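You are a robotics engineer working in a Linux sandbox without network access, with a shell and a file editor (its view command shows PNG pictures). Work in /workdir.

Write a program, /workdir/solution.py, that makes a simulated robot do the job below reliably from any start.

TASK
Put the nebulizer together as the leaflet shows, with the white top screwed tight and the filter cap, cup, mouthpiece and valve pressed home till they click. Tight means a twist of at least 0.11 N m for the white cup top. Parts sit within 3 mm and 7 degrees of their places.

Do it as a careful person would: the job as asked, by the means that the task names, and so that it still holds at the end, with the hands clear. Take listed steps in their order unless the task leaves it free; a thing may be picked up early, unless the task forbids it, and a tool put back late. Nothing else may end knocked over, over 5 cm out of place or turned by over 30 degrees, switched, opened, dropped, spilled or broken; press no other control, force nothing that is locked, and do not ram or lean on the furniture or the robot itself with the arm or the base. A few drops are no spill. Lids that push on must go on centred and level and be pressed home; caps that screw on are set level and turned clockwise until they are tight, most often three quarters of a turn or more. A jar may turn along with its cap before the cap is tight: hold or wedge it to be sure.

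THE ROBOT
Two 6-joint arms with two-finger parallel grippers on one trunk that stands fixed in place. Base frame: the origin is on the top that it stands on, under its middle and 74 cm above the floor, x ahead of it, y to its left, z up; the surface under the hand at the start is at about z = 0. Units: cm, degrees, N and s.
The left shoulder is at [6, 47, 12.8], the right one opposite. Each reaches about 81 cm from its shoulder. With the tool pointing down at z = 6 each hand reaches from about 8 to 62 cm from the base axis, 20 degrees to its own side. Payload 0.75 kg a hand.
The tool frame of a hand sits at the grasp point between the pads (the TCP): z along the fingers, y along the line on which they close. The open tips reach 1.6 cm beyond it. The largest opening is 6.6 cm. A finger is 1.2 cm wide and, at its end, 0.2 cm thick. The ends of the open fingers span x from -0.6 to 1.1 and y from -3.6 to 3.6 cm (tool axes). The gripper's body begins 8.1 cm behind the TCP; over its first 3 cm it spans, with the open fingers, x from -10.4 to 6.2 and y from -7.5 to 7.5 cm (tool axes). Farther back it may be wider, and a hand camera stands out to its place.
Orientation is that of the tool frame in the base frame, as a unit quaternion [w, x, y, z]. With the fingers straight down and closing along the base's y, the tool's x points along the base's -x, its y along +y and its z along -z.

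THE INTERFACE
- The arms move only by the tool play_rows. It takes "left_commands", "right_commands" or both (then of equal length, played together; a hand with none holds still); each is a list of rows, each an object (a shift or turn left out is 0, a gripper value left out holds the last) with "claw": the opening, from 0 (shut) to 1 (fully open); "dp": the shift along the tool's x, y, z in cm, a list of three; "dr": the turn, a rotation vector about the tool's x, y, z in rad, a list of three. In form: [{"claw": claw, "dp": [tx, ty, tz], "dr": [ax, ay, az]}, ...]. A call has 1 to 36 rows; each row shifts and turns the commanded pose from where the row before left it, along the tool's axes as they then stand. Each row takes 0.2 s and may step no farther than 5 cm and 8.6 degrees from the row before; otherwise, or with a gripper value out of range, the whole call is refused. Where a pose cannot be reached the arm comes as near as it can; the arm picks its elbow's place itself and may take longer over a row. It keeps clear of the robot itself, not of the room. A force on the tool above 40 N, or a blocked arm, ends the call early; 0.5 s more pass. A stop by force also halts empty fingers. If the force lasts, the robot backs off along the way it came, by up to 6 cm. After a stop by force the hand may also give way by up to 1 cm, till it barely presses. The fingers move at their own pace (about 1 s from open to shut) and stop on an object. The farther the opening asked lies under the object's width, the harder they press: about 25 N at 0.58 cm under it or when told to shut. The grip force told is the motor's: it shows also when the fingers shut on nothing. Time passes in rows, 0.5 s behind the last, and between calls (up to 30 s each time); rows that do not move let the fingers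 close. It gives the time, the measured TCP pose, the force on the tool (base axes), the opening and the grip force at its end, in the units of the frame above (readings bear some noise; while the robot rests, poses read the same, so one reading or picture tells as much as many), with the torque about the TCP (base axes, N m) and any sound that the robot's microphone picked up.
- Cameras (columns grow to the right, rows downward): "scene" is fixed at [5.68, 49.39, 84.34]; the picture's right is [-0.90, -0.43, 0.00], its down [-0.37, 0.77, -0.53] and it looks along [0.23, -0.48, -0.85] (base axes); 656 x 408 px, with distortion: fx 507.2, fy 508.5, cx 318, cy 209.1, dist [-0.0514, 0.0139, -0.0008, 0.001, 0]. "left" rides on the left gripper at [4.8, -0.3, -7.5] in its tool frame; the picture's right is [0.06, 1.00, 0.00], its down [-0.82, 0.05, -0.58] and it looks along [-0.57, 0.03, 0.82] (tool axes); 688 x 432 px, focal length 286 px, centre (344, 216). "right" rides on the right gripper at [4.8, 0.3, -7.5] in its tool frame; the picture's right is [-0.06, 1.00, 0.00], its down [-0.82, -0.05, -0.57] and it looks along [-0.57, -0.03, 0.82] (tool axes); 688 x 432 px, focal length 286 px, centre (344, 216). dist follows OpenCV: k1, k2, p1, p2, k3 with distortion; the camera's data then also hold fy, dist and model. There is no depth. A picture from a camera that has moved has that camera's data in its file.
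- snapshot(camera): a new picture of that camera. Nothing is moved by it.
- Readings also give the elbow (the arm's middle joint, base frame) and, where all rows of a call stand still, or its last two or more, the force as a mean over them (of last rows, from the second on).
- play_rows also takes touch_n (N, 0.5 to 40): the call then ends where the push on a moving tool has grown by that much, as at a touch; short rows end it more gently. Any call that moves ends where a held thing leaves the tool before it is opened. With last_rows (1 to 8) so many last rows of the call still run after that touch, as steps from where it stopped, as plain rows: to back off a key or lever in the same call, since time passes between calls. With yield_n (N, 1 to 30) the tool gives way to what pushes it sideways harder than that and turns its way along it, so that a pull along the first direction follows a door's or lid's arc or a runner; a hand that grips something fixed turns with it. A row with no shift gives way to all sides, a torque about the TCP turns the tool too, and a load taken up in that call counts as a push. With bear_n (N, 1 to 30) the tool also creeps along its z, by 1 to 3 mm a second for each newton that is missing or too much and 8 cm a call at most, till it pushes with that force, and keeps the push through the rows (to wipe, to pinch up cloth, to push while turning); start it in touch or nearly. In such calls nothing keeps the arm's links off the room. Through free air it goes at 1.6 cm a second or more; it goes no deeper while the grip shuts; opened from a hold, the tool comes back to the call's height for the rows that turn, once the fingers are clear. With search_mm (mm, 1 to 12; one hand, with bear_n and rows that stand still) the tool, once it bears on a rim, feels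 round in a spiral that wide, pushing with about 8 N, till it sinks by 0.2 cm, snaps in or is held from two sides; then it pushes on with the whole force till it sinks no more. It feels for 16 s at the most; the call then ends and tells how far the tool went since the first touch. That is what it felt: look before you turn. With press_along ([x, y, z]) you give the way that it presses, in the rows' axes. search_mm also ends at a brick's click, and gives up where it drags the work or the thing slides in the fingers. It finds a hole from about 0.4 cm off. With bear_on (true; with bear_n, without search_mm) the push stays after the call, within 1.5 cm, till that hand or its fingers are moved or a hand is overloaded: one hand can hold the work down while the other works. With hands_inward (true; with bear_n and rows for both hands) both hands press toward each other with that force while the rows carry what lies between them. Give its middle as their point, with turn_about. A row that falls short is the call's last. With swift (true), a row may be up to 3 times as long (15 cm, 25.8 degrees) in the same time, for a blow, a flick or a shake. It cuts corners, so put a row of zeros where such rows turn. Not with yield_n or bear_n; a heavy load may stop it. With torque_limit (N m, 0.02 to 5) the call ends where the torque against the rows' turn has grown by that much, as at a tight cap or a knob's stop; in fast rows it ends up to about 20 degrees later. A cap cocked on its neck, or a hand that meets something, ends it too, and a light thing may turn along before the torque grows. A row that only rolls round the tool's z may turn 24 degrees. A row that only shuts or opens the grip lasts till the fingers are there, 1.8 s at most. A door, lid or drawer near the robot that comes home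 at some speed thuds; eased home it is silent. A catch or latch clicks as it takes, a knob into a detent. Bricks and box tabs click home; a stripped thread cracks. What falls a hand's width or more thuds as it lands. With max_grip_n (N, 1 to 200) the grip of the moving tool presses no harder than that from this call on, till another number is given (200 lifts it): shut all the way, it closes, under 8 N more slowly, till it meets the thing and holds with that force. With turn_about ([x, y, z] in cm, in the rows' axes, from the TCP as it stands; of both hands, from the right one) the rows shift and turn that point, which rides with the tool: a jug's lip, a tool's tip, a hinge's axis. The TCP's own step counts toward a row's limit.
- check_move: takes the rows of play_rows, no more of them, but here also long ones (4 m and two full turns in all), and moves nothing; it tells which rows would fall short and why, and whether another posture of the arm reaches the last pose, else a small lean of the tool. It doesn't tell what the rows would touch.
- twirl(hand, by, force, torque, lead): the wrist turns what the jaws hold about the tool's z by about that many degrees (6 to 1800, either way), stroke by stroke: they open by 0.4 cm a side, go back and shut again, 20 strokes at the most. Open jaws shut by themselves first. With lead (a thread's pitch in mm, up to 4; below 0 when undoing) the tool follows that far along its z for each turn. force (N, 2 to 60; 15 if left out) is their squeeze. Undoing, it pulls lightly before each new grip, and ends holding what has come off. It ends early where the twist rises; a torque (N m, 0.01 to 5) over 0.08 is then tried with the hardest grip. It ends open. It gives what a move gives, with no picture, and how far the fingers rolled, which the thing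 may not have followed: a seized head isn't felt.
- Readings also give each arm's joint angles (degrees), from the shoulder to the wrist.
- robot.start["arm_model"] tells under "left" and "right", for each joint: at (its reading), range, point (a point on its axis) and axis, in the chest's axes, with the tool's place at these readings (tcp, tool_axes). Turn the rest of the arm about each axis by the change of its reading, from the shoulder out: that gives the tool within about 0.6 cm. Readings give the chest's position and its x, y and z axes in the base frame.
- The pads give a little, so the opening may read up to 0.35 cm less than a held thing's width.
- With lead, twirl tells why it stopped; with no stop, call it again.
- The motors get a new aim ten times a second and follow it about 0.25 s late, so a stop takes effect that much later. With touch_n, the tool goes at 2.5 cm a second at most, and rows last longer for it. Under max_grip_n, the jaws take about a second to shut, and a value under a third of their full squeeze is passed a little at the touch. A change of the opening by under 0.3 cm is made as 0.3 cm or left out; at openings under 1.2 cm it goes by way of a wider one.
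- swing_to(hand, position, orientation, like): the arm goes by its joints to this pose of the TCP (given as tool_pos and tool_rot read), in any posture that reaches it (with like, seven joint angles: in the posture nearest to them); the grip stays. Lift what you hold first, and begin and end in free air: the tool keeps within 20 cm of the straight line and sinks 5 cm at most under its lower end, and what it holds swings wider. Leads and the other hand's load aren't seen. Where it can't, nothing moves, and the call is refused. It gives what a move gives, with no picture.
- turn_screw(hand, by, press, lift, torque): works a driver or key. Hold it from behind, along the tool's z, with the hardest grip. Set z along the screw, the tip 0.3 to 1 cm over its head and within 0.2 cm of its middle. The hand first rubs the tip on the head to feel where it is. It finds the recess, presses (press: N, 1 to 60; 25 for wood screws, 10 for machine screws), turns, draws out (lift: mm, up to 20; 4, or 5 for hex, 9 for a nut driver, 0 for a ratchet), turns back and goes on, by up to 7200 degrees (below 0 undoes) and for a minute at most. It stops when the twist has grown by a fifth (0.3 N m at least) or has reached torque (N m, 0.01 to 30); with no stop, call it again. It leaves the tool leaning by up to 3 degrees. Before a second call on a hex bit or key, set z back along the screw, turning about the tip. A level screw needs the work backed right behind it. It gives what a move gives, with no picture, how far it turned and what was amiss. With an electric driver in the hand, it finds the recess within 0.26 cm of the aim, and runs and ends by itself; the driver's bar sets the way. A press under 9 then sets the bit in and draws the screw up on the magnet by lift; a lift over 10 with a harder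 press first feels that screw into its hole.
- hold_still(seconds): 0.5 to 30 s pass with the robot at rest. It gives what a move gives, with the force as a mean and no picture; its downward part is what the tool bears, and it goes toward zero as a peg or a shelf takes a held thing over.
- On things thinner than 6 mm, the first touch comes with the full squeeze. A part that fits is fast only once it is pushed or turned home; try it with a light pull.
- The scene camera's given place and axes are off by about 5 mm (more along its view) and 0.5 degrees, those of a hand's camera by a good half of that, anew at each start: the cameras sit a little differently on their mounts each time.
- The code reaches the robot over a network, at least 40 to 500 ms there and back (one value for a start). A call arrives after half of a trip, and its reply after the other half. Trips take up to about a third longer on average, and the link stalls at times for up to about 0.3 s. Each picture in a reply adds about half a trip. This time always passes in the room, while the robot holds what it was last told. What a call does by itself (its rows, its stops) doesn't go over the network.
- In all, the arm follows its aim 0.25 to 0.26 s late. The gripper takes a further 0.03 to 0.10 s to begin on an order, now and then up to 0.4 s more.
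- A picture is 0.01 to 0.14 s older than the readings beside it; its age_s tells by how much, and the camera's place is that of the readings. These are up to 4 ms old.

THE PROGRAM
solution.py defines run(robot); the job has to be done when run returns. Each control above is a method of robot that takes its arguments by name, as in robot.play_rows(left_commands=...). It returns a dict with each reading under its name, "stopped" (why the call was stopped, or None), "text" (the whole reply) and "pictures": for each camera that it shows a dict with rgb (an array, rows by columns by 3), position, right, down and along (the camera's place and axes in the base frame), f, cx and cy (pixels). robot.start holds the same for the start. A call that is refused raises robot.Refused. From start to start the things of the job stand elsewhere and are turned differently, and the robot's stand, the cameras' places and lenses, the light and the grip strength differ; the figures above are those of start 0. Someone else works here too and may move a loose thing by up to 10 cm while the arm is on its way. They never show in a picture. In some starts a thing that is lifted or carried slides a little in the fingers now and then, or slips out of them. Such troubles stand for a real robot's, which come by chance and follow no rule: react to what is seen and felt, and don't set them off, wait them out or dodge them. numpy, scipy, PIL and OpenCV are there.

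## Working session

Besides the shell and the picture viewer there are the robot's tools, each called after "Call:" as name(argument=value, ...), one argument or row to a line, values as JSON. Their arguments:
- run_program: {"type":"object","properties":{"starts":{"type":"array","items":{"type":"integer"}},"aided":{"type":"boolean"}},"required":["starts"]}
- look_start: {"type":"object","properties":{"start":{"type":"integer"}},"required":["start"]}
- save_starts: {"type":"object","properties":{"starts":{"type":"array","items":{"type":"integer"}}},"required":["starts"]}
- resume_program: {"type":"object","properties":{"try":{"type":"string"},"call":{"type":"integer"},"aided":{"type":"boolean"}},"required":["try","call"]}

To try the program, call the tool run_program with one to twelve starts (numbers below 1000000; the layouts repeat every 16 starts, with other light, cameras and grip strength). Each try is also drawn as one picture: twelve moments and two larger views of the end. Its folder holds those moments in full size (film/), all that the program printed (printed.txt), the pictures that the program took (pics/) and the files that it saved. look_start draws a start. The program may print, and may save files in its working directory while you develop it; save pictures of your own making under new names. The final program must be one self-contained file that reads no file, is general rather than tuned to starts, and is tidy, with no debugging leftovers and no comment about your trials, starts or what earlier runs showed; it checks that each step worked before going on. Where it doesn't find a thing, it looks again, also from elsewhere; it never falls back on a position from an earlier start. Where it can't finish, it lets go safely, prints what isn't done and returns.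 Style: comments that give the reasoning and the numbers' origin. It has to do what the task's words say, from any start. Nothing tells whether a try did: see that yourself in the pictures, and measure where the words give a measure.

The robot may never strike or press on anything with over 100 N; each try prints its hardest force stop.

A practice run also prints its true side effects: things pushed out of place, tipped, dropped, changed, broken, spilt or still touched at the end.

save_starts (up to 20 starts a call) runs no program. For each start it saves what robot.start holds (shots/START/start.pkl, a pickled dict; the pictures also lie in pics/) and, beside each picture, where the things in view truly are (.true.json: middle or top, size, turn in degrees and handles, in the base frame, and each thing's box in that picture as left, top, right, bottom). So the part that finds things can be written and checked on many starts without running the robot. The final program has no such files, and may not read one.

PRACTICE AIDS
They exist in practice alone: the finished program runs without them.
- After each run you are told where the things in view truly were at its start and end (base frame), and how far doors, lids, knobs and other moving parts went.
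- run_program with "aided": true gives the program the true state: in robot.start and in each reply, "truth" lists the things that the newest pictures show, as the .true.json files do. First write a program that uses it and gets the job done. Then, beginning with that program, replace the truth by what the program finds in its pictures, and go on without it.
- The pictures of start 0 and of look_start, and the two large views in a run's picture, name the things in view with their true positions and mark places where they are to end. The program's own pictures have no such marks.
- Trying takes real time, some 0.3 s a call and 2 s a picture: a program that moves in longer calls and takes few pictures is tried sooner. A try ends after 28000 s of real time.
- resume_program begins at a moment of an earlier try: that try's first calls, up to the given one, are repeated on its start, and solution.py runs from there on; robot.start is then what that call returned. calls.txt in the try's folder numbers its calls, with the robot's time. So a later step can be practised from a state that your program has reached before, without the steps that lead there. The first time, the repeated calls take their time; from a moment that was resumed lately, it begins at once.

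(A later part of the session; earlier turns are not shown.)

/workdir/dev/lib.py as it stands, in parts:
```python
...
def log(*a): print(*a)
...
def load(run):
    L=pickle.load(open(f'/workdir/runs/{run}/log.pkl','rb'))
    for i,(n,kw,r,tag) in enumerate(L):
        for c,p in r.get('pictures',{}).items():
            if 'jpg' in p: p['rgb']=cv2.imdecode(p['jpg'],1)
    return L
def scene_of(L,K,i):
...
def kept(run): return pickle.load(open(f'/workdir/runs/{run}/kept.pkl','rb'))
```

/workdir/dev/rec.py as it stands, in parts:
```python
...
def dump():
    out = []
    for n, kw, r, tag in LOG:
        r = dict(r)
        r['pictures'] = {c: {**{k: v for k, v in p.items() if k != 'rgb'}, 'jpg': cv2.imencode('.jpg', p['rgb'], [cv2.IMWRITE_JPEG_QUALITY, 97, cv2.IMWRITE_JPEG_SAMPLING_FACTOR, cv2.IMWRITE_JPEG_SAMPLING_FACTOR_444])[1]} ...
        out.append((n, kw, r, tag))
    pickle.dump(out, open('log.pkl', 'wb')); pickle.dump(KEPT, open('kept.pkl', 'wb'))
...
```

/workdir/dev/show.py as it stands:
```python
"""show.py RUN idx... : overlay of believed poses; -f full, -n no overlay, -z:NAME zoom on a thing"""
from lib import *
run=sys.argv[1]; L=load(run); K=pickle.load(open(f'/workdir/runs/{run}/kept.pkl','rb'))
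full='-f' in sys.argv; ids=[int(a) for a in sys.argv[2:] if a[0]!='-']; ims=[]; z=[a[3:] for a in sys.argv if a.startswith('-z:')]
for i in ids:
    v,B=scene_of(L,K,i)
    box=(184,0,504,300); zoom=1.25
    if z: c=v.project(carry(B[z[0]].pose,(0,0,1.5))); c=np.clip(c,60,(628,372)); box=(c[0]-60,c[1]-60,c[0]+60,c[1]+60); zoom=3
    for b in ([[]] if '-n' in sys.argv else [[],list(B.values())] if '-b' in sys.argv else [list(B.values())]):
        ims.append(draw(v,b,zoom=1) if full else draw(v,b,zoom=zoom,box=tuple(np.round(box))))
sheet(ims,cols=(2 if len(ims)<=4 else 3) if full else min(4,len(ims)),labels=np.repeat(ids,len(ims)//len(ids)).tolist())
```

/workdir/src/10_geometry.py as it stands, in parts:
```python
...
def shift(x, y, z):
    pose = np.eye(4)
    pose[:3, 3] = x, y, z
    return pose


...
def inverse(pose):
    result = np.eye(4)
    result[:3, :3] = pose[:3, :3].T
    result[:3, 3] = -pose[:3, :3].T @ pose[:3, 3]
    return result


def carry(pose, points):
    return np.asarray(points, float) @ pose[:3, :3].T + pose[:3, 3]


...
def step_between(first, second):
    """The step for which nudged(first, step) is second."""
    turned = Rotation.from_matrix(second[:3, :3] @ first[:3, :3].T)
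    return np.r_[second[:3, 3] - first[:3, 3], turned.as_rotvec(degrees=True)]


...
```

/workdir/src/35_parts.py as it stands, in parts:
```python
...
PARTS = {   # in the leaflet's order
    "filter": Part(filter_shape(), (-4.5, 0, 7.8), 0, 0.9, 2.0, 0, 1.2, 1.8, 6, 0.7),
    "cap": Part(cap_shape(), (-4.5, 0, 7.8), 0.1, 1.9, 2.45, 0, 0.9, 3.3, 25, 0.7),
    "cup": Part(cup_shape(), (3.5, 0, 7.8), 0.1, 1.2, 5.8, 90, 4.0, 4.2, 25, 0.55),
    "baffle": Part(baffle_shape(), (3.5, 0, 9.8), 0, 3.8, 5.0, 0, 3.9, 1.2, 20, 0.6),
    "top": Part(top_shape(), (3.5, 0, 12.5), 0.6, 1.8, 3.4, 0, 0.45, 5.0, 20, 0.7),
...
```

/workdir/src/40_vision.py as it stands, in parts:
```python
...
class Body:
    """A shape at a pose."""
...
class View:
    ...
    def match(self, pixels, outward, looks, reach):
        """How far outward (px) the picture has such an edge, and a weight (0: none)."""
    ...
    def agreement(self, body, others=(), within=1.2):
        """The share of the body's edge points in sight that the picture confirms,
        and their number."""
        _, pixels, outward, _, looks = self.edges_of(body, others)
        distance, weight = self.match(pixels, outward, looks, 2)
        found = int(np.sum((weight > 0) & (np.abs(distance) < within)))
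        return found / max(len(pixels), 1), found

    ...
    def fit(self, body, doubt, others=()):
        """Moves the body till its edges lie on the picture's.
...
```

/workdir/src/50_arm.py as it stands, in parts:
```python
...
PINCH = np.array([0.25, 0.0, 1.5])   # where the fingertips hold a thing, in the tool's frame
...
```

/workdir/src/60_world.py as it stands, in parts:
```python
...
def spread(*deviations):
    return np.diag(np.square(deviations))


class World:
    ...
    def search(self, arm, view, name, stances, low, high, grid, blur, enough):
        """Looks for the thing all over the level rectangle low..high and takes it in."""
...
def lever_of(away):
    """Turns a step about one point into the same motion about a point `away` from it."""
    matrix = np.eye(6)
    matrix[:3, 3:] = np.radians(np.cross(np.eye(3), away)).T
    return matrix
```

View /tmp/b.png

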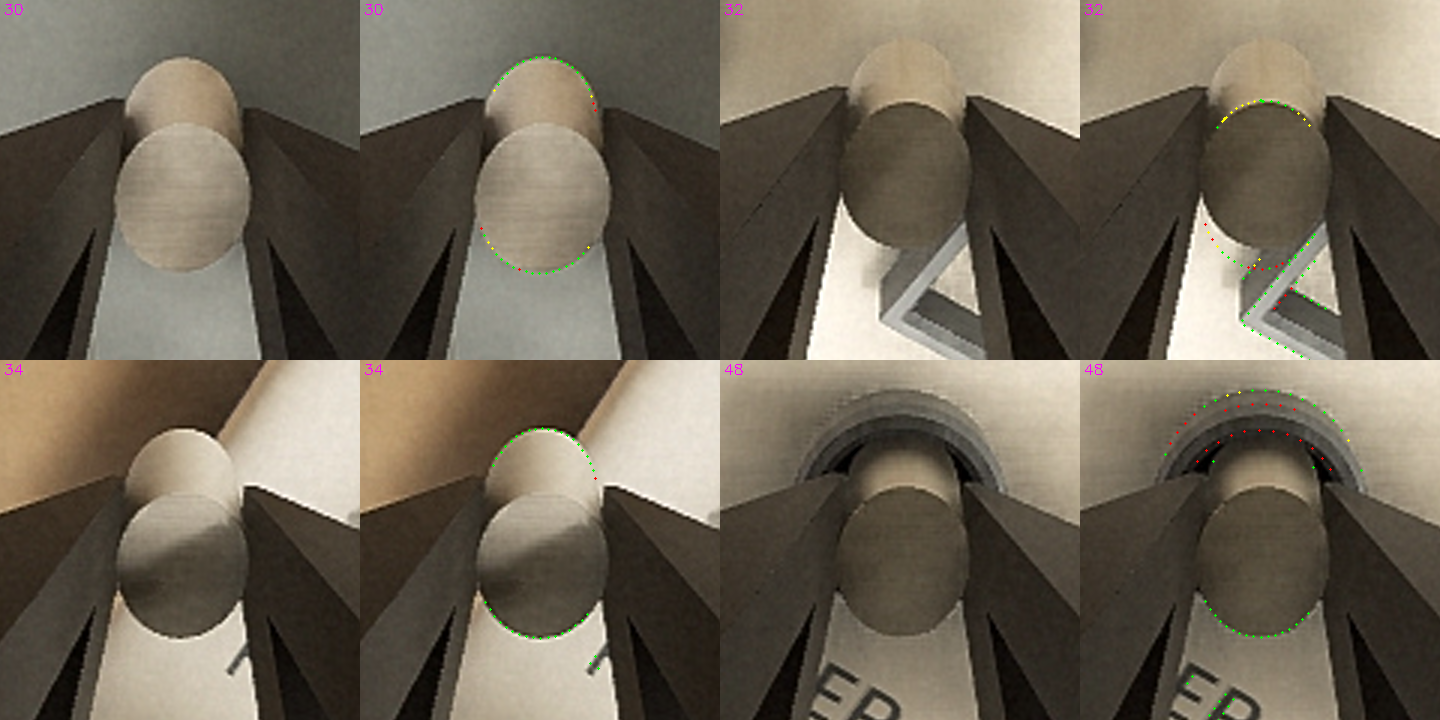

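View /tmp/c.png

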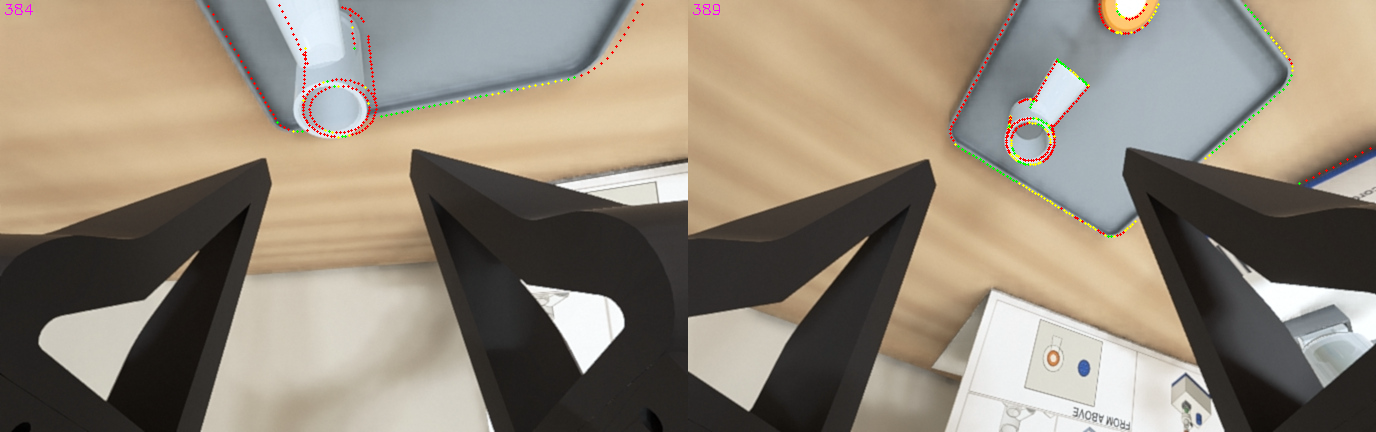

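View /tmp/a.png

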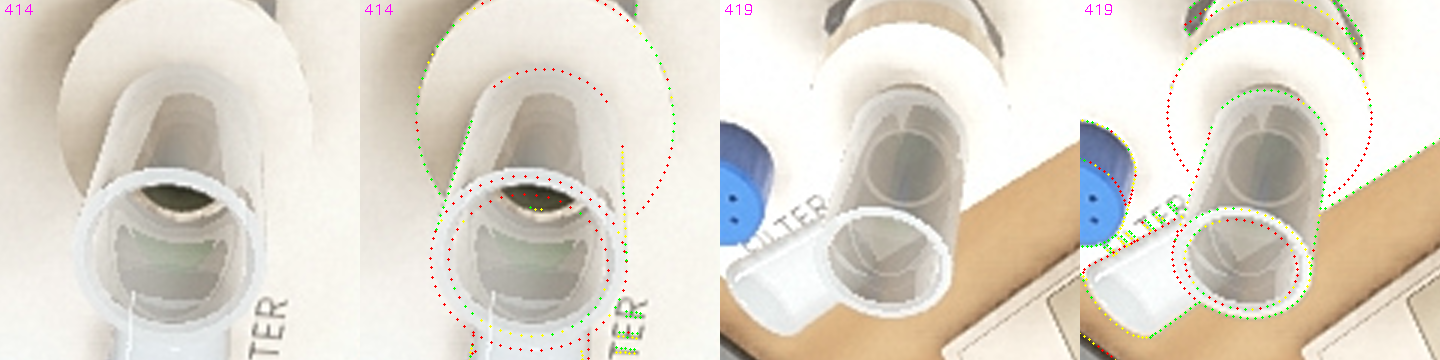

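```bash
cd /workdir && cut -c1-150 runs/010_start6/log.txt | awk '/== fit cap 0/,0' | grep -v "   miss\|   look\|  turn\|   track" | sed 's/ rel \[.*\] TRUE/ TRUE/' | grep -v "EST top"; echo; cut -c1-150 runs/010_start0/log.txt | awk '/== fit cup 0/,/screw/' | grep -v "   miss\|  turn\|   track\|push" | grep "right=\|foot\|EST cup\|TROUB\|rest\|fit\|  in " | cut -c1-140 | head -70
```

```text
[61] == fit cap 0
[61]    off cap [ 14.56 -16.98  -7.43] 0.0 -162.0
[61]    plan 1.87 left 20
[70]    EST cap [27.06 13.81  0.37] yaw -0.1 tilt 0.0 TRUE [26.5, 13.9, 1.6] yaw -92.0 tilt 0 z [0.4, 2.9]
[71]    shut 3.12 23.2
[73]    wide track 0.76 0.78 [-0.09 -0.01 -0.02 -0.06 -5.21 -0.06]
[75]    wide track 0.78 0.78 [-0.08 -0.    0.09 -0.01 -4.58 -0.03]
[77]    wide track 0.79 0.79 [-0.06 -0.01  0.07  0.08 -1.96 -0.13]
[81]    wide track 0.79 0.77 [-0.01 -0.    0.    0.08 -1.07 -0.09]
[83]    wide track 0.77 0.78 [-0.01 -0.    0.01  0.07 -0.3  -0.08]
[85]    wide track 0.78 0.78 [-0.01  0.    0.01  0.07 -0.2  -0.06]
[86]    in 1.6 [-0.11 -0.14  0.27 -0.3  -0.06 -0.1 ] [-3.8, 8.9, 0.8]
[87]    in 1.07 [ 0.03 -0.12  0.3  -0.3  -0.06 -0.09] [4.8, -11.5, 4.8]
[88]    in 0.53 [ 0.09 -0.13  0.44 -0.36 -0.16 -0.07] [10.0, -18.9, 3.8]
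[89]    in 0.0 [ 0.04 -0.13  0.59 -0.35 -0.18 -0.22] [9.9, -20.8, 7.8]
[90]    push [-0.05  0.11 -0.4 ] [9.09, -16.56, 4.27] 3.12
[91]    push [-0.05  0.1  -0.54] [1.15, -1.14, 2.61] 3.12
[92]    push [-0.12  0.21 -0.5 ] [-2.8, 6.24, 0.27] 3.12
[93]    push [-0.09  0.2  -0.57] [5.39, -9.25, 10.3] 3.12
[95]    wide track 0.78 0.78 [ 0.    0.01  0.   -0.04 -0.47  0.1 ]
[95]    rest [-0.02 -0.02  0.3   0.27 -0.23 -0.72]
[99]    EST cap [35.65 -6.72  7.93] yaw -38.2 tilt 0.2 TRUE [35.1, -6.6, 9.2] yaw -134.0 tilt 0 z [7.9, 10.4]
[99]    off cap [ 0.06 -0.04  0.14] 0.2 159.3
[99] press cap right 0
[110]    on [-0.01  0.01 -0.02  0.19 -0.09 -0.12]
[111]    push [-0.02 -0.01 -0.  ] [9.63, 14.79, 3.91] 1.33
[112]    push [-0.06 -0.09 -0.02] [3.73, 5.02, 3.31] 1.33
[113]    push [-0.04 -0.08 -0.03] [9.94, 13.91, 10.59] 1.33
[114]    push [-0.06 -0.12 -0.03] [2.34, 4.45, 7.45] 1.33
[115]    push [-0.05 -0.1  -0.04] [7.7, 12.01, 13.69] 1.33
[116]    push [-0.05 -0.08 -0.05] [1.82, 3.63, 13.05] 1.33
[117]      # play_rows ['heard: snap']
[117]    push [-0.04 -0.09 -0.13] [2.88, 4.33, 13.19] 1.33
[121]    EST cap [35.67 -6.76  7.73] yaw -38.2 tilt 0.5 TRUE [35.1, -6.7, 9.0] yaw -134.0 tilt 0 z [7.8, 10.3]
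[121]    off cap [ 0.03 -0.02 -0.06] 0.4 159.3
[121] == fit cup 0
[121]    off cup [  0.55 -22.25  -7.42] 0.1 -162.5
[125]    foot 1.0 0.27
[127]    foot 0.5 0.15
[129]    foot 89.5 0.33
[129]    EST cup [34.21 17.    0.39] yaw -2.0 tilt 0.0 TRUE [33.6, 17.1, 3.3] yaw -92.0 tilt 0 z [0.4, 6.2]
[129]    plan 0.79 left 10
[138]    EST cup [34.2  17.    0.38] yaw -2.0 tilt 0.0 TRUE [33.6, 17.1, 3.3] yaw -92.0 tilt 0 z [0.4, 6.2]
[139]    shut 4.03 23.0
[149]    wide track 0.77 0.8 [-0.    0.01 -0.01 -0.05 -0.1   0.02]
[151]    wide track 0.79 0.8 [-0.   -0.   -0.01 -0.02 -0.16  0.  ]
[153]    wide track 0.78 0.78 [-0.   -0.   -0.01  0.02 -0.1  -0.03]
[154]    in 0.9 [ 0.07 -0.02  0.06 -0.08 -0.34  0.16] [6.3, -16.1, 3.7]
[155]    in 0.45 [-0.02 -0.06  0.44 -0.43 -0.26  0.05] [5.9, -14.9, 8.4]
[156]    in 0.0 [-0.02 -0.05  0.89 -0.91 -0.36  0.15] [1.9, -4.0, 11.9]
[157]    push [-0.01  0.03 -0.79] [1.77, -4.92, 5.72] 4.03
[158]    push [-0.01  0.05 -0.86] [4.83, -12.76, 15.53] 4.03
[160]    wide track 0.8 0.8 [ 0.07  0.01 -0.01 -0.11  1.01  0.1 ]
[160]    rest [ 0.01 -0.06  0.05  0.41 -0.    0.22]
[164]    EST cup [28.06 -4.34  7.95] yaw -17.3 tilt 0.3 TRUE [27.5, -4.3, 10.8] yaw -109.0 tilt 0 z [7.9, 13.7]
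[164]    off cup [-0.02 -0.    0.14] 0.2 -179.8
[164] press cup right 0
[175]    on [ 0.07  0.07  0.05  0.02 -0.07 -0.11]
[176]    push [-0.    0.03 -0.03] [1.44, 4.13, 10.29] 2.74
[177]    push [-0.01  0.04 -0.04] [1.18, 3.29, 13.93] 2.7
[178]    push [-0.03  0.02 -0.07] [3.69, 8.77, 19.62] 2.66
[179]      # play_rows ['heard: snap']
[179]    push [-0.04 -0.   -0.17] [3.21, 8.52, 18.52] 2.66
[183]    EST cup [28.07 -4.37  7.76] yaw -17.3 tilt 0.4 TRUE [27.5, -4.3, 10.7] yaw -109.0 tilt 0 z [7.8, 13.6]
[183]    off cup [-0.   -0.01 -0.05] 0.4 -179.8
[183] == fit baffle 0
[183]    off baffle [-2.28 18.23 -9.38] 0.1 -162.4
[183]    plan 1.54 right 0
[192]    EST baffle [ 24.75 -22.42   0.43] yaw 0.3 tilt 0.0 TRUE [24.2, -22.2, 2.9] yaw -93.0 tilt 0 z [0.4, 5.4]
[193]    shut 1.18 18.6
[208]    in 3.5 [ 0.    0.13 -0.28 -0.04  0.12  0.07] [7.9, 16.3, 5.2]
[209]    in 2.8 [ 0.03  0.16 -0.26 -0.04  0.12  0.04] [7.0, 15.7, 6.1]
[210]    in 2.1 [ 0.06  0.11 -0.33 -0.04  0.12  0.  ] [7.2, 16.4, 4.6]
[211]    in 1.4 [ 0.02  0.04 -0.43 -0.34  0.25 -0.03] [10.1, 17.5, 4.6]
[212]    in 0.7 [ 0.08  0.02 -0.17 -0.3   0.14 -0.05] [8.2, 14.8, 4.9]
[213]    in 0.0 [ 0.05  0.05  0.05  0.14 -0.06 -0.09] [7.9, 16.3, 7.1]
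[214]    push [-0.05 -0.09  0.01] [1.69, 2.93, 2.25] 1.18
[215]    push [-0.05 -0.09  0.01] [5.27, 10.2, 11.51] 1.18
[217]    wide track 0.78 0.86 [ 0.17  0.   -0.24  0.03  0.18  0.01]
[217]    rest [ 0.05  0.02  0.06  0.03 -0.13 -0.12]
[221]    EST baffle [28.08 -4.43  9.86] yaw 32.5 tilt 0.1 TRUE [27.5, -4.2, 12.3] yaw -60.0 tilt 0 z [9.8, 14.8]
[221]    off baffle [-0.05 -0.03  0.05] 0.1 -130.1
[221]    off baffle [-0.05 -0.03  0.05] 0.1 -130.1
[221] == fit top 0
[221]    off top [ -9.62  16.5  -12.13] 0.1 -162.5
[221]    plan 0.74 right 0
[231]    shut 4.86 17.7
[233]    wide track 0.77 0.82 [ 0.04 -0.02  0.   -0.17 -0.03  0.09]
[235]    wide track 0.8 0.79 [-0.   -0.    0.01  0.17  0.09  0.01]
[237]    wide track 0.76 0.77 [ 0.   -0.   -0.01  0.08  0.01  0.  ]
[239]    wide track 0.77 0.78 [ 0.   -0.    0.    0.09  0.1   0.  ]
[243]    wide track 0.78 0.82 [ 0.04  0.   -0.02  0.08  0.96 -0.01]
[245]    wide track 0.76 0.81 [ 0.01 -0.    0.01  0.07  0.39 -0.01]
[246]    in 1.5 [-0.01 -0.05  0.08 -0.19  0.3  -0.04] [7.9, 13.5, 5.1]
[247]    in 1.0 [ 0.03 -0.04  0.03 -0.09  0.09 -0.07] [6.6, 14.9, 3.7]
[248]    in 0.5 [ 0.06 -0.    0.04  0.11 -0.06  0.01] [6.2, 12.2, 5.0]
[249]    in 0.0 [ 0.02  0.02  0.07  0.26 -0.12 -0.02] [3.8, 6.3, 4.4]
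[250]    push [-0.02  0.01 -0.08] [0.29, 0.26, 4.0] 4.86
[251]    push [-0.02 -0.   -0.08] [-1.85, -4.15, 4.08] 4.86
[252]    push [-0.02  0.01 -0.08] [0.8, 0.75, 10.03] 4.86
[254]    wide track 0.8 0.85 [-0.02 -0.    0.02  0.01 -0.05  0.02]
[254]    rest [ 0.03  0.03 -0.05  0.1  -0.03 -0.13]
[258]    off top [-0.02 -0.05  0.54] 0.1 -100.1
[258] screw right 0
[378]    off top [-0.02 -0.04 -0.04] 0.1 -100.1
[378] == fit mouthpiece 0
[378]    off mouthpiece [-12.5   23.76 -13.55] 0.1 104.2
[378]    plan 1.06 right 0
[388]    EST mouthpiece [ 32.37 -30.78   0.39] yaw -92.8 tilt 0.0 TRUE [30.4, -30.5, 2.7] yaw -93.0 tilt 0 z [0.4, 4.9]
[389]    shut 2.7 23.8
[391]    wide track 0.31 0.8 [ 0.14 -0.02  1.26  0.28  6.94  0.83]
[394]    wide track 0.76 0.79 [-0.06 -0.01  0.19  0.14  0.    0.6 ]
[396]    wide track 0.76 0.81 [-0.04  0.01  0.13 -0.08 -0.11  0.28]
[398]    wide track 0.75 0.77 [-0.05 -0.01  0.11  0.17 -0.19  0.12]
[400]    wide track 0.73 0.76 [-0.03 -0.03 -0.    0.36 -0.32 -0.28]
[402]    wide track 0.74 0.77 [ 0.   -0.01  0.02  0.14  0.12 -0.06]
[404]    wide track 0.68 0.75 [-0.25 -0.04  0.31  0.27 -1.6  -0.34]
[405]    in 1.2 [ 0.02  0.   -0.38 -0.21  0.21 -0.18] [7.1, 16.7, 7.4]
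[406]    in 0.6 [-0.01 -0.03  0.1  -0.01  0.05 -0.05] [7.8, 14.0, 10.5]
[407]    in 0.0 [ 0.   -0.01  0.43  0.4  -0.26 -0.08] [5.4, 11.2, 10.7]
[408]    push [-0.02 -0.04 -0.21] [0.96, 0.8, 1.44] 2.66
[409]    push [-0.05 -0.12 -0.41] [5.54, 11.87, 11.72] 2.66
[410]    push [-0.07 -0.12 -0.5 ] [6.46, 13.13, 16.6] 2.66
[412]    wide track 0.75 0.78 [-0.48 -0.09  0.28  0.98 -4.66 -0.13]
[412]    rest [-0.1  -0.16 -0.09  1.91 -1.5  -0.28]
[416]    EST mouthpiece [27.46 -4.41 14.37] yaw 162.0 tilt 2.4 TRUE [27.2, -3.0, 16.8] yaw 162.0 tilt 3 z [14.4, 19.1]
[416]    off mouthpiece [-0.03 -0.03  0.42] 2.4 -0.8
[416] press mouthpiece right 0
[426]    on [-0.04  0.01  0.15 -0.06  0.1   0.08]
[427]    push [-0.01  0.01 -0.11] [9.01, 18.44, 8.19] 2.28
[428]    push [-0.05 -0.12 -0.11] [1.61, 3.51, 1.11] 2.28
[429]    push [-0.01 -0.04 -0.15] [7.0, 14.48, 11.9] 2.28
[430]    push [-0.02 -0.04 -0.16] [7.63, 16.25, 16.4] 2.28
[431]    push [-0.02 -0.04 -0.16] [2.68, 5.05, 10.47] 2.28
[432]    push [-0.04 -0.08 -0.16] [-1.23, -4.56, 4.81] 2.28
[433]    push [-0.01 -0.04 -0.24] [5.19, 10.97, 20.08] 2.28
[434]    push [-0.01 -0.05 -0.27] [4.99, 10.13, 21.38] 2.28
[435]    push [-0.01 -0.06 -0.27] [3.77, 7.66, 22.56] 2.28
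[436]      # play_rows ['heard: snap']
[436]    push [-0.02 -0.07 -0.66] [1.89, 2.19, 18.19] 2.28
[440]    EST mouthpiece [27.5  -4.39 13.84] yaw 162.4 tilt 1.2 TRUE [27.3, -2.9, 16.2] yaw 162.0 tilt 1 z [13.9, 18.5]
[440]    off mouthpiece [-0.05 -0.03 -0.1 ] 1.2 -0.4
[440] == fit valve 0
[440]    off valve [ -3.99  25.43 -17.34] 0.1 -162.7
[440]    plan 0.73 right 0
[449]    EST valve [ 23.67 -29.85   0.4 ] yaw -0.0 tilt 0.0 TRUE [23.0, -29.6, 1.3] yaw -93.0 tilt 0 z [0.4, 2.3]
[450]    shut 2.85 23.3
[465]    in 0.0 [ 0.02  0.04  0.1   0.22 -0.14  0.12] [8.4, 19.0, 8.0]
[466]    in 0.0 [ 0.02  0.03  0.1   0.22 -0.14  0.12] [2.8, 6.8, 1.7]
[467]    push [-0.03 -0.04 -0.04] [7.72, 16.77, 11.29] 2.85
[468]    push [-0.03 -0.07 -0.06] [7.34, 15.86, 12.83] 2.85
[469]    push [-0.04 -0.07 -0.09] [3.85, 7.33, 10.92] 2.85
[470]    push [-0.05 -0.07 -0.14] [8.2, 16.06, 19.49] 2.85
[472]    rest [ 0.05  0.02 -0.06 -0.68  1.08  0.09]
[476]    EST valve [27.45 -4.43 18.07] yaw -26.9 tilt 1.8 TRUE [26.8, -4.2, 19.1] yaw -124.0 tilt 1 z [18.1, 20.0]
[476]    off valve [-0.01 -0.02  0.32] 1.7 170.1
[476] press valve right 0
[486]    on [-0.05  0.02 -0.02  0.08  0.2  -0.12]
[487]    push [-0.01 -0.02 -0.01] [8.97, 20.16, 9.9] 1.33
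[488]    push [-0.01 -0.01 -0.01] [7.22, 17.06, 10.9] 1.37
[489]    push [-0.03 -0.05 -0.03] [0.32, 3.02, 3.05] 1.37
[490]    push [-0.03 -0.08 -0.03] [0.64, 3.83, 6.41] 1.37
[491]    push [-0.03 -0.07 -0.04] [7.0, 15.91, 19.34] 1.37
[492]    push [-0.03 -0.08 -0.04] [3.52, 9.56, 16.79] 1.37
[493]    push [-0.03 -0.07 -0.07] [3.98, 11.24, 21.17] 1.37
[494]    push [-0.04 -0.06 -0.1 ] [1.53, 4.24, 18.44] 1.37
[495]    push [-0.06 -0.09 -0.23] [-1.75, -3.25, 14.54] 1.37
[496]      # play_rows ['heard: snap']
[496]    push [-0.05 -0.06 -0.46] [4.94, 11.2, 26.21] 1.37
[500]    EST valve [27.42 -4.41 17.62] yaw -26.9 tilt 1.5 TRUE [26.8, -4.2, 18.6] yaw -124.0 tilt 1 z [17.7, 19.6]
[500]    off valve [-0.    0.   -0.13] 1.5 170.1

[107] == fit cup 0
[109]    foot 25.5 0.53
[111]    foot 24.0 0.53
[113]    foot 25.0 0.55
[113]    EST cup [37.42 34.65  0.39] yaw 25.2 tilt 0.0 rel [-0.84 28.85  0.38] TRUE [37.2, 34.8, 3.3] yaw -66.0 tilt 0 z [0.4, 6.2]
[122]    EST cup [37.42 34.66  0.39] yaw 25.2 tilt 0.0 rel [-0.87 28.86  0.39] TRUE [37.2, 34.8, 3.3] yaw -66.0 tilt 0 z [0.4, 6.2]
[127]    look left compr=0.95 left =0.81 right=1.00 baffl=0.96 top=0.98 valve=1.00
[129]    look left compr=0.91 right=1.00 baffl=0.96 valve=1.00
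[131]    look left compr=0.91 right=1.00 baffl=0.97 valve=0.98
[133]    look left compr=0.91 right=1.00 baffl=0.98 valve=0.98
[135]    look left compr=0.93 right=1.00 baffl=0.97 valve=0.99
[137]    look left compr=0.91 right=1.00 baffl=0.98 valve=0.96
[138]    in 0.9 [ 0.05  0.03  0.15 -0.05 -0.19  0.25] [3.0, -5.2, 4.1]
[139]    in 0.45 [ 0.05 -0.03  0.45 -0.27 -0.12  0.34] [2.4, -4.8, 6.5]
[142]    look left compr=0.90 right=1.00 baffl=0.96 valve=0.99
[142]    rest [ 0.01  0.05  0.53 -0.34  0.03  0.33]
[142] TROUBLE the cup does not go in
[143] == fit cup 1
[145]    look left compr=0.95 right=0.93 baffl=0.96 top=0.93 valve=1.00
[147]    look left compr=0.94 right=1.00 baffl=0.97 valve=1.00
[149]    look left compr=0.88 right=1.00 baffl=0.98 top=0.86 valve=1.00
[151]    look left compr=0.94 right=1.00 baffl=0.96 top=0.88 valve=0.98
[153]    look left compr=0.91 right=1.00 baffl=0.97 top=0.78 valve=0.99
[155]    look left compr=0.93 right=1.00 baffl=0.96 top=0.89 valve=0.96
[156]    in 0.9 [ 0.03  0.05 -0.12 -0.07 -0.01  0.33] [8.7, -11.9, 3.0]
[157]    in 0.45 [ 0.02  0.03  0.14  0.01 -0.15 -0.04] [3.8, -4.7, 4.3]
[158]    in 0.0 [ 0.03  0.04  0.26 -0.02 -0.26 -0.06] [2.0, -3.9, 5.4]
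[161]    look left compr=0.87 right=1.00 baffl=0.90 valve=0.97
[161]    rest [-0.02  0.08  0.   -0.47 -0.04 -0.14]
[163]    look left compr=0.90 right=1.00 cup=0.76 baffl=0.89 valve=0.99
[165]    look left compr=0.99 right=1.00 cup=0.69 baffl=0.94 valve=1.00
[165]    EST cup [34.28  5.65  7.89] yaw -15.1 tilt 0.3 rel [3.48 0.02 7.88] TRUE [34.2, 5.8, 10.8] yaw -105.0 tilt 0 z [7.9, 13.7]
[167]    look left compr=1.00 right=1.00 cup=0.64 baffl=0.98 valve=1.00
[170]    look left compr=1.00 right=1.00 cup=0.67 baffl=0.98 valve=1.00
[172]    look left compr=0.97 right=1.00 cup=0.70 baffl=0.98 valve=1.00
[174]    look left compr=0.96 right=1.00 cup=0.76 baffl=0.98 valve=1.00
[185]    look left compr=0.99 right=1.00 cup=0.69 baffl=0.99
[185]    EST cup [34.27  5.64  7.76] yaw -15.0 tilt 0.6 rel [3.48 0.01 7.75] TRUE [34.2, 5.8, 10.7] yaw -105.0 tilt 0 z [7.8, 13.6]
[185] == fit baffle 0
[188]    look left right=0.98 baffl=0.83 top=0.95 mouth=0.98 valve=1.00
[190]    look left right=0.98 baffl=0.77 top=0.93 mouth=0.95 valve=1.00
[192]    look left right=0.97 baffl=0.77 top=0.94 mouth=0.82 valve=1.00
[194]    look left right=0.94 baffl=0.78 top=0.96 mouth=0.80 valve=1.00
[197]    look left right=1.00 top=0.98
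[199]    look left compr=0.72 right=0.99 top=0.99 mouth=0.97 valve=1.00
[201]    look left compr=0.80 right=1.00 top=0.97 mouth=0.88 valve=1.00
[203]    look left compr=0.69 right=0.97 top=0.98 mouth=0.98 valve=1.00
[205]    look left compr=0.73 right=0.96 top=0.98 mouth=0.91 valve=1.00
[207]    look left compr=0.74 right=0.97 top=0.95 mouth=0.94 valve=1.00
[209]    look left compr=0.75 right=0.96 top=0.97 mouth=0.96 valve=1.00
[210]    in 3.5 [ 0.09  0.05  0.15  0.04 -0.03  0.23] [4.0, -5.0, 4.8]
[211]    in 2.8 [ 0.12 -0.03  0.03  0.18  0.05  0.35] [0.7, -2.0, 5.0]
[212]    in 2.1 [ 0.08 -0.    0.19 -0.03  0.14  0.23] [3.4, -4.7, 3.8]
[213]    in 1.4 [ 0.07 -0.02  0.01  0.01 -0.26  0.24] [1.5, -1.9, 5.7]
[214]    in 0.7 [ 0.09 -0.02  0.04 -0.13  0.21  0.13] [1.1, -2.3, 4.9]
[215]    in 0.0 [ 0.12 -0.05  0.13  0.22  0.05  0.58] [2.2, -4.5, 13.3]
[218]    look left compr=0.86 right=0.95 top=0.96 valve=0.98
[218]    rest [0.1  0.01 0.16 0.18 0.28 0.89]
[220]    look left compr=0.87 right=0.92 baffl=0.77 top=0.99 valve=0.98
[222]    look left compr=0.85 right=0.96 baffl=0.80 top=0.96 valve=1.00
[222] == fit top 0
[226]    look right right=1.00 top=0.98 mouth=0.78
[228]    look right right=1.00 top=0.99 mouth=0.80
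[230]    look right right=1.00 top=1.00 mouth=0.83
[232]    look right right=1.00 top=0.97 mouth=0.90
[248]    in 1.5 [ 0.05 -0.04  0.27 -0.08 -0.17 -0.19] [12.5, 21.9, 5.5]
[249]    in 1.0 [ 0.01 -0.06  0.13  0.01 -0.13 -0.1 ] [10.9, 20.3, 4.2]
[250]    in 0.5 [ 0.01  0.03  0.11  0.14 -0.2   0.16] [11.1, 18.5, 5.4]
[251]    in 0.0 [-0.04 -0.02 -0.06  0.04  0.03 -0.06] [5.2, 9.9, 2.4]
[255]    rest [-0.01 -0.01 -0.03 -0.   -0.26  0.27]
```

```bash
cd /workdir && cat > dev/slides.py <<'EOF'
import sys,re,glob,numpy as np
for f in sorted(sum((glob.glob(f'/workdir/runs/{a}*/log.txt') for a in sys.argv[1:]),[])):
    name=None; acc={}
    for l in open(f):
        m=re.search(r'== fit (\w+)',l)
        if m: name=m[1]
        m=re.match(r'\[(\d+)\]    track ([\d.]+) \[(.*?)\]',l)
        if m: acc.setdefault(name,[]).append((int(m[1]),float(m[2]),np.array(m[3].split(),float)))
    for n,v in acc.items():
        tot=sum(x[2] for x in v); big=[(i,s,x[[0,2,4]].tolist()) for i,s,x in v if np.abs(x[:3]).max()>0.13 or s<0.6]
        if big: print(f.split('/')[-2],n,'total',tot.round(2),big)
EOF
python3 dev/slides.py 009 010; python3 dev/show.py 010_start6 388 391 394 412 -b
```

```text
009_start1 cup total [0.67 0.01 0.33 0.51 6.99 0.22] [(120, 0.75, [-0.0, 0.23, -0.76]), (122, 0.9, [0.05, 0.22, 0.77]), (192, 0.71, [0.24, -0.02, 2.64]), (210, 0.77, [0.23, -0.04, 3.04])]
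009_start11 filter total [-0.12  0.01 -0.08  0.31 -0.4  -0.3 ] [(50, 0.72, [-0.14, -0.07, -0.36])]
009_start11 baffle total [-0.18 -0.01 -0.02 -0.04 -1.89 -0.04] [(199, 0.46, [-0.08, 0.01, -0.97])]
009_start5 baffle total [ 0.   -0.02  0.01  0.19  0.19  0.02] [(204, 0.58, [0.02, -0.0, 0.47])]
009_start5 mouthpiece total [-0.01  0.    0.24  0.49  1.18 -0.27] [(390, 0.73, [-0.02, 0.31, 1.19])]
009_start6 filter total [ 0.76  0.08  0.73  0.29 63.28 -1.44] [(57, 0.61, [0.32, 0.57, 13.5]), (74, 0.79, [0.25, -0.17, 13.79]), (76, 0.62, [-0.21, 0.21, 15.94]), (92, 0.64, [0.03, -0.31, 15.42]), (94, 0.67, [-0.03, 0.23, -12.52]), (100, 0.73, [0.01, 0.18, 4.25]), (111, 0.49, [0.51, 0.06, 16.65])]
010_start0 cap total [ 0.02 -0.01 -0.18 -0.67 -7.89 -0.17] [(67, 0.85, [-0.01, -0.22, -9.93])]
010_start0 cup total [-0.11 -0.01  0.03  0.34 -0.78 -0.13] [(125, 0.83, [-0.25, -0.13, -4.68]), (127, 0.85, [0.24, 0.17, 5.44])]
010_start1 cap total [ 0.01 -0.01 -0.16 -0.05 -6.48  0.03] [(70, 0.86, [-0.01, -0.19, -8.03])]
010_start1 mouthpiece total [-0.26  0.    0.08 -1.5  -6.71 -1.96] [(404, 0.74, [-0.26, 0.08, -6.36])]
010_start11 filter total [ -0.02  -0.02  -0.33  -0.57 -14.98  -0.21] [(32, 0.86, [-0.73, -0.17, -23.53]), (34, 0.97, [0.88, -0.17, 14.88])]
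010_start6 filter total [ 1.500e-01  1.000e-02 -2.100e-01  8.000e-02  1.367e+01 -1.500e-01] [(45, 0.94, [0.26, -0.26, 14.55])]
010_start6 mouthpiece total [-0.06 -0.07  1.32  0.84  4.87  1.4 ] [(391, 0.8, [0.14, 1.26, 6.94]), (412, 0.75, [-0.17, -0.02, -2.25])]
```

View /tmp/a.png

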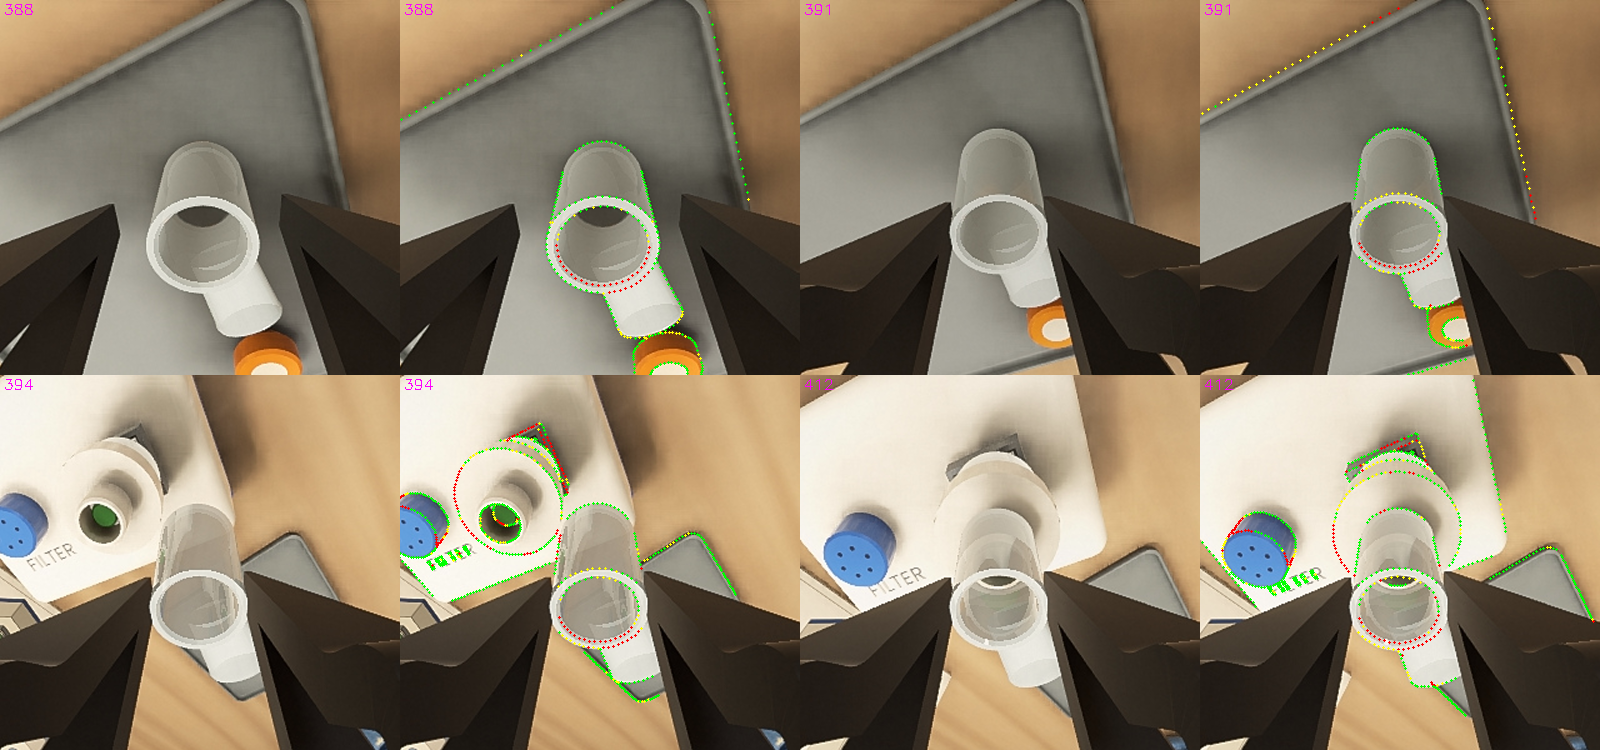

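```bash
cd /workdir && cat > dev/h0.py <<'EOF'
"""collect in-hand sequences -> /tmp/hand/*.pkl"""
from lib import *
os.makedirs('/tmp/hand',exist_ok=True)
for run in sys.argv[1:]:
    L=pickle.load(open(f'/workdir/runs/{run}/log.pkl','rb')); K=kept(run); ids=sorted(K); seqs=[]
    for a,b in zip(ids,ids[1:]):
        if K[b]['load']:
            n=K[b]['load'][0]
            if not K[a]['load']:
                p=inverse(K[a]['tool'])@K[a]['things'][n]; p[1,3]-=carry(p,(0,0,PARTS[n].pinch))[1]; seqs.append((n,p,[]))
            seqs[-1][2].append((b,K[b],L[b][2]['pictures'][K[b]['side']]))
    for j,(n,p,s) in enumerate(seqs): pickle.dump((p,s[:12]),open(f'/tmp/hand/{n}_{run}_{j}.pkl','wb'))
EOF
python3 dev/h0.py 009_start1 009_start5 009_start6 009_start11 010_start0 010_start1 010_start6 010_start11
cat > dev/h1.py <<'EOF'
from lib import *
def seqs(name):
    for f in sorted(glob.glob(f'/tmp/hand/{name}*.pkl')):
        p,s=pickle.load(open(f,'rb')); out=[]
        for i,k,pic in s:
            pic['rgb']=cv2.imdecode(pic['jpg'],1); v,B=scene_of({i:(0,0,{'pictures':{k['side']:pic}})},{i:k},i)
            n=k['load'][0]; sh=B.pop(n).shape; v.pose=inverse(k['tool'])@v.pose
            out.append((i,v,sh,[Body(b.shape,inverse(k['tool'])@b.pose) for b in B.values()],k['tool']))
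        yield os.path.basename(f)[:-4],p,out
def fitted(v,sh,others,start,dev):
    lever=lever_of(start[:3,3]-PINCH); b=Body(sh,start); v.fit(b,lever@spread(*dev)@lever.T,others); return v.agreement(b,others,1.0)[0],b.pose
if __name__=='__main__':
  for f,p,S in seqs(sys.argv[1]):
    line=f+'\n'
    for i,v,sh,o,tool in S[:8]:
        a=fitted(v,sh,o,p,(0.05,0.03,0.05,0.5,0.7,0.5))
        b=max((fitted(v,sh,o,shift(*-s*tool[2,:3])@p,(0.04,0.03,0.12,0.5,0.7,0.5)) for s in np.arange(-0.6,1.6,0.3)),key=lambda x:x[0])
        sa,sb=step_between(p,a[1]),step_between(p,b[1])
        line+=f' {i}: {a[0]:.2f}({sa[0]:+.2f},{sa[2]:+.2f},{sa[4]:+.0f})'+(f'>>{b[0]:.2f}({sb[0]:+.2f},{sb[2]:+.2f},{sb[4]:+.0f})' if b[0]>a[0]+0.05 else '')
    print(line)
EOF
python3 dev/h1.py filter; python3 dev/h1.py cap; python3 dev/show.py 010_start0 67 69 71 77 -z:cap -b
```

```text
filter_009_start11_0
 30: 0.77(-0.14,-0.07,-0)>>0.84(-0.07,-0.24,-0) 32: 0.46(-0.10,-0.06,-0)>>0.61(-0.01,-0.33,-0) 34: 0.82(-0.14,-0.07,-0) 36: 0.80(-0.13,-0.07,-0) 38: 0.71(-0.13,-0.07,-0)>>0.84(-0.06,-0.23,-0) 40: 0.58(-0.13,-0.06,-0)>>0.80(-0.02,-0.33,-0) 42: 0.69(-0.13,-0.07,-0)>>0.80(-0.06,-0.23,-0) 50: 0.11(+0.00,+0.00,-0)>>0.95(-0.00,-0.62,+0)
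filter_009_start1_0
 30: 0.88(-0.03,-0.02,+0) 32: 0.77(-0.03,-0.01,-0) 34: 0.84(-0.03,-0.01,-0) 36: 0.86(-0.02,-0.01,-0) 38: 0.86(-0.02,-0.01,+0) 40: 0.88(-0.02,-0.01,+0) 42: 0.90(-0.02,-0.01,+0) 49: 0.84(-0.08,-0.06,+0)>>0.94(+0.06,-0.33,-0)
filter_009_start5_0
 30: 0.73(-0.03,-0.02,-0) 32: 0.82(-0.03,-0.02,-0)>>0.91(-0.02,-0.06,-0) 34: 0.91(-0.03,-0.02,-0) 36: 0.68(-0.03,-0.02,-0) 38: 0.68(-0.03,-0.02,+0) 40: 0.75(-0.03,-0.01,-0) 42: 0.82(-0.02,-0.02,+0) 52: 0.78(-0.07,-0.05,+0)>>0.94(+0.01,-0.22,-0)
filter_009_start6_0
 38: 0.78(-0.16,-0.08,-0) 40: 0.27(-0.00,+0.00,-0)>>0.49(-0.08,-0.22,+0) 42: 0.79(-0.15,-0.07,-0) 44: 0.67(-0.14,-0.07,-0)>>0.76(-0.08,-0.21,+0) 46: 0.71(-0.13,-0.07,-0)>>0.80(-0.09,-0.21,+0) 48: 0.76(-0.14,-0.07,-0) 50: 0.74(-0.14,-0.07,-0)>>0.86(-0.09,-0.20,-0) 57: 0.79(-0.02,-0.02,-0)>>0.95(-0.09,-0.23,+0)
filter_009_start6_1
 74: 0.52(-0.06,-0.04,-0)>>0.64(+0.02,-0.20,+0) 76: 0.50(-0.07,-0.05,-0) 78: 0.45(-0.07,-0.05,-0)>>0.51(-0.02,-0.14,+0) 80: 0.52(-0.07,-0.05,-0) 82: 0.68(-0.07,-0.05,+0) 84: 0.50(-0.07,-0.05,-0) 86: 0.57(-0.08,-0.05,-0)>>0.64(-0.15,+0.01,-0) 92: 0.96(-0.08,-0.06,-0)
filter_010_start0_0
 30: 0.93(-0.06,-0.05,+0)>>1.00(-0.02,-0.11,-0) 32: 0.86(+0.03,+0.03,-0)>>0.93(-0.04,+0.17,-0) 34: 0.75(+0.02,+0.03,-0)>>0.95(-0.04,+0.20,-0) 36: 0.86(+0.04,+0.04,-0) 38: 0.86(+0.04,+0.04,-0) 40: 0.86(+0.04,+0.04,-0) 42: 0.84(+0.04,+0.04,-0)>>0.91(+0.01,+0.10,-0) 49: 0.94(+0.04,+0.03,-0)
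filter_010_start11_0
 30: 0.76(-0.11,-0.07,-0)>>0.93(-0.02,-0.29,-0) 32: 0.65(-0.03,-0.01,-0) 34: 0.93(-0.04,-0.00,-0) 36: 0.93(-0.03,-0.01,-0) 38: 0.93(-0.03,-0.01,-0) 40: 0.93(-0.03,-0.01,-0) 42: 0.93(-0.03,-0.01,-0) 48: 0.90(-0.03,-0.02,+0)
filter_010_start1_0
 30: 0.81(-0.06,-0.05,+0)>>0.95(+0.01,-0.21,-0) 32: 0.79(-0.06,-0.05,+0)>>0.88(+0.04,-0.29,-0) 34: 0.83(-0.07,-0.05,+0)>>0.93(+0.01,-0.22,-0) 36: 0.81(-0.06,-0.05,+0)>>0.90(+0.01,-0.20,-0) 38: 0.85(-0.06,-0.05,+0)>>0.93(+0.04,-0.28,-0) 40: 0.88(-0.06,-0.05,+0) 42: 0.85(-0.06,-0.05,+0) 48: 0.83(-0.07,-0.05,+0)>>1.00(+0.01,-0.21,-0)
filter_010_start6_0
 39: 0.85(-0.06,-0.01,-0) 41: 0.57(-0.02,-0.02,+0) 43: 0.94(-0.04,-0.01,-0) 45: 0.77(-0.03,-0.02,-0) 47: 0.90(-0.03,-0.02,-0) 49: 0.83(-0.02,-0.02,+0) 51: 0.83(-0.03,-0.02,-0) 57: 0.95(-0.06,-0.04,-0)
cap_009_start11_1
 66: 0.90(-0.01,-0.01,+0) 68: 0.69(-0.01,+0.01,-0) 70: 0.71(-0.01,-0.01,-0) 72: 0.71(-0.01,-0.01,-0) 74: 0.74(-0.01,-0.00,-0) 76: 0.71(-0.01,-0.00,-0) 78: 0.74(-0.01,+0.00,-0) 86: 0.62(-0.00,-0.00,-0)>>0.72(+0.02,-0.06,-0)
cap_009_start1_1
 65: 0.85(-0.08,-0.03,+0) 67: 0.77(-0.08,-0.04,-0) 69: 0.74(-0.09,-0.05,-0) 71: 0.74(-0.08,-0.04,-0) 73: 0.73(-0.08,-0.05,-0) 75: 0.74(-0.08,-0.05,-0) 77: 0.70(-0.08,-0.05,-0) 85: 0.62(-0.06,-0.05,-0)>>0.68(-0.03,-0.15,-0)
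cap_009_start5_1
 68: 0.78(+0.02,-0.01,+0) 70: 0.72(+0.02,-0.03,-0) 72: 0.76(+0.02,-0.02,+0) 74: 0.70(+0.02,-0.02,+0) 76: 0.64(+0.02,-0.02,+0) 78: 0.68(+0.03,-0.02,+0) 80: 0.61(+0.03,-0.02,+0)>>0.66(+0.03,-0.02,-0) 87: 0.62(-0.00,-0.00,-0)
cap_010_start0_1
 65: 0.84(+0.00,-0.01,+0) 67: 0.68(-0.01,+0.01,-0) 69: 0.76(-0.01,+0.01,-0) 71: 0.79(+0.01,+0.02,-0) 73: 0.79(+0.00,+0.02,+0) 75: 0.77(+0.00,+0.01,+0) 77: 0.77(+0.01,+0.02,+0) 84: 0.77(+0.01,+0.01,+0)
cap_010_start1_1
 64: 0.86(+0.04,-0.00,-0) 66: 0.75(+0.03,-0.00,+0) 68: 0.72(+0.03,-0.01,+0) 70: 0.72(+0.03,-0.00,+0) 72: 0.75(+0.03,+0.00,+0) 74: 0.76(+0.04,-0.00,+0) 76: 0.75(+0.03,+0.00,+0) 87: 0.73(+0.03,+0.00,+0)
cap_010_start6_1
 73: 0.60(-0.03,-0.04,-0)>>0.75(-0.01,-0.10,-0) 75: 0.64(-0.02,-0.04,-0)>>0.78(-0.02,-0.08,-0) 77: 0.59(-0.03,-0.03,-0)>>0.71(-0.01,-0.09,-0) 79: 0.48(-0.02,-0.03,-0)>>0.59(+0.00,-0.09,-0) 81: 0.52(-0.01,-0.03,-0)>>0.59(+0.00,-0.09,-0) 83: 0.53(-0.02,-0.03,-0)>>0.64(-0.00,-0.09,-0) 85: 0.52(-0.02,-0.03,-0)>>0.63(-0.00,-0.09,-0) 95: 0.59(-0.01,-0.03,-0)>>0.66(-0.01,-0.09,-0)
```

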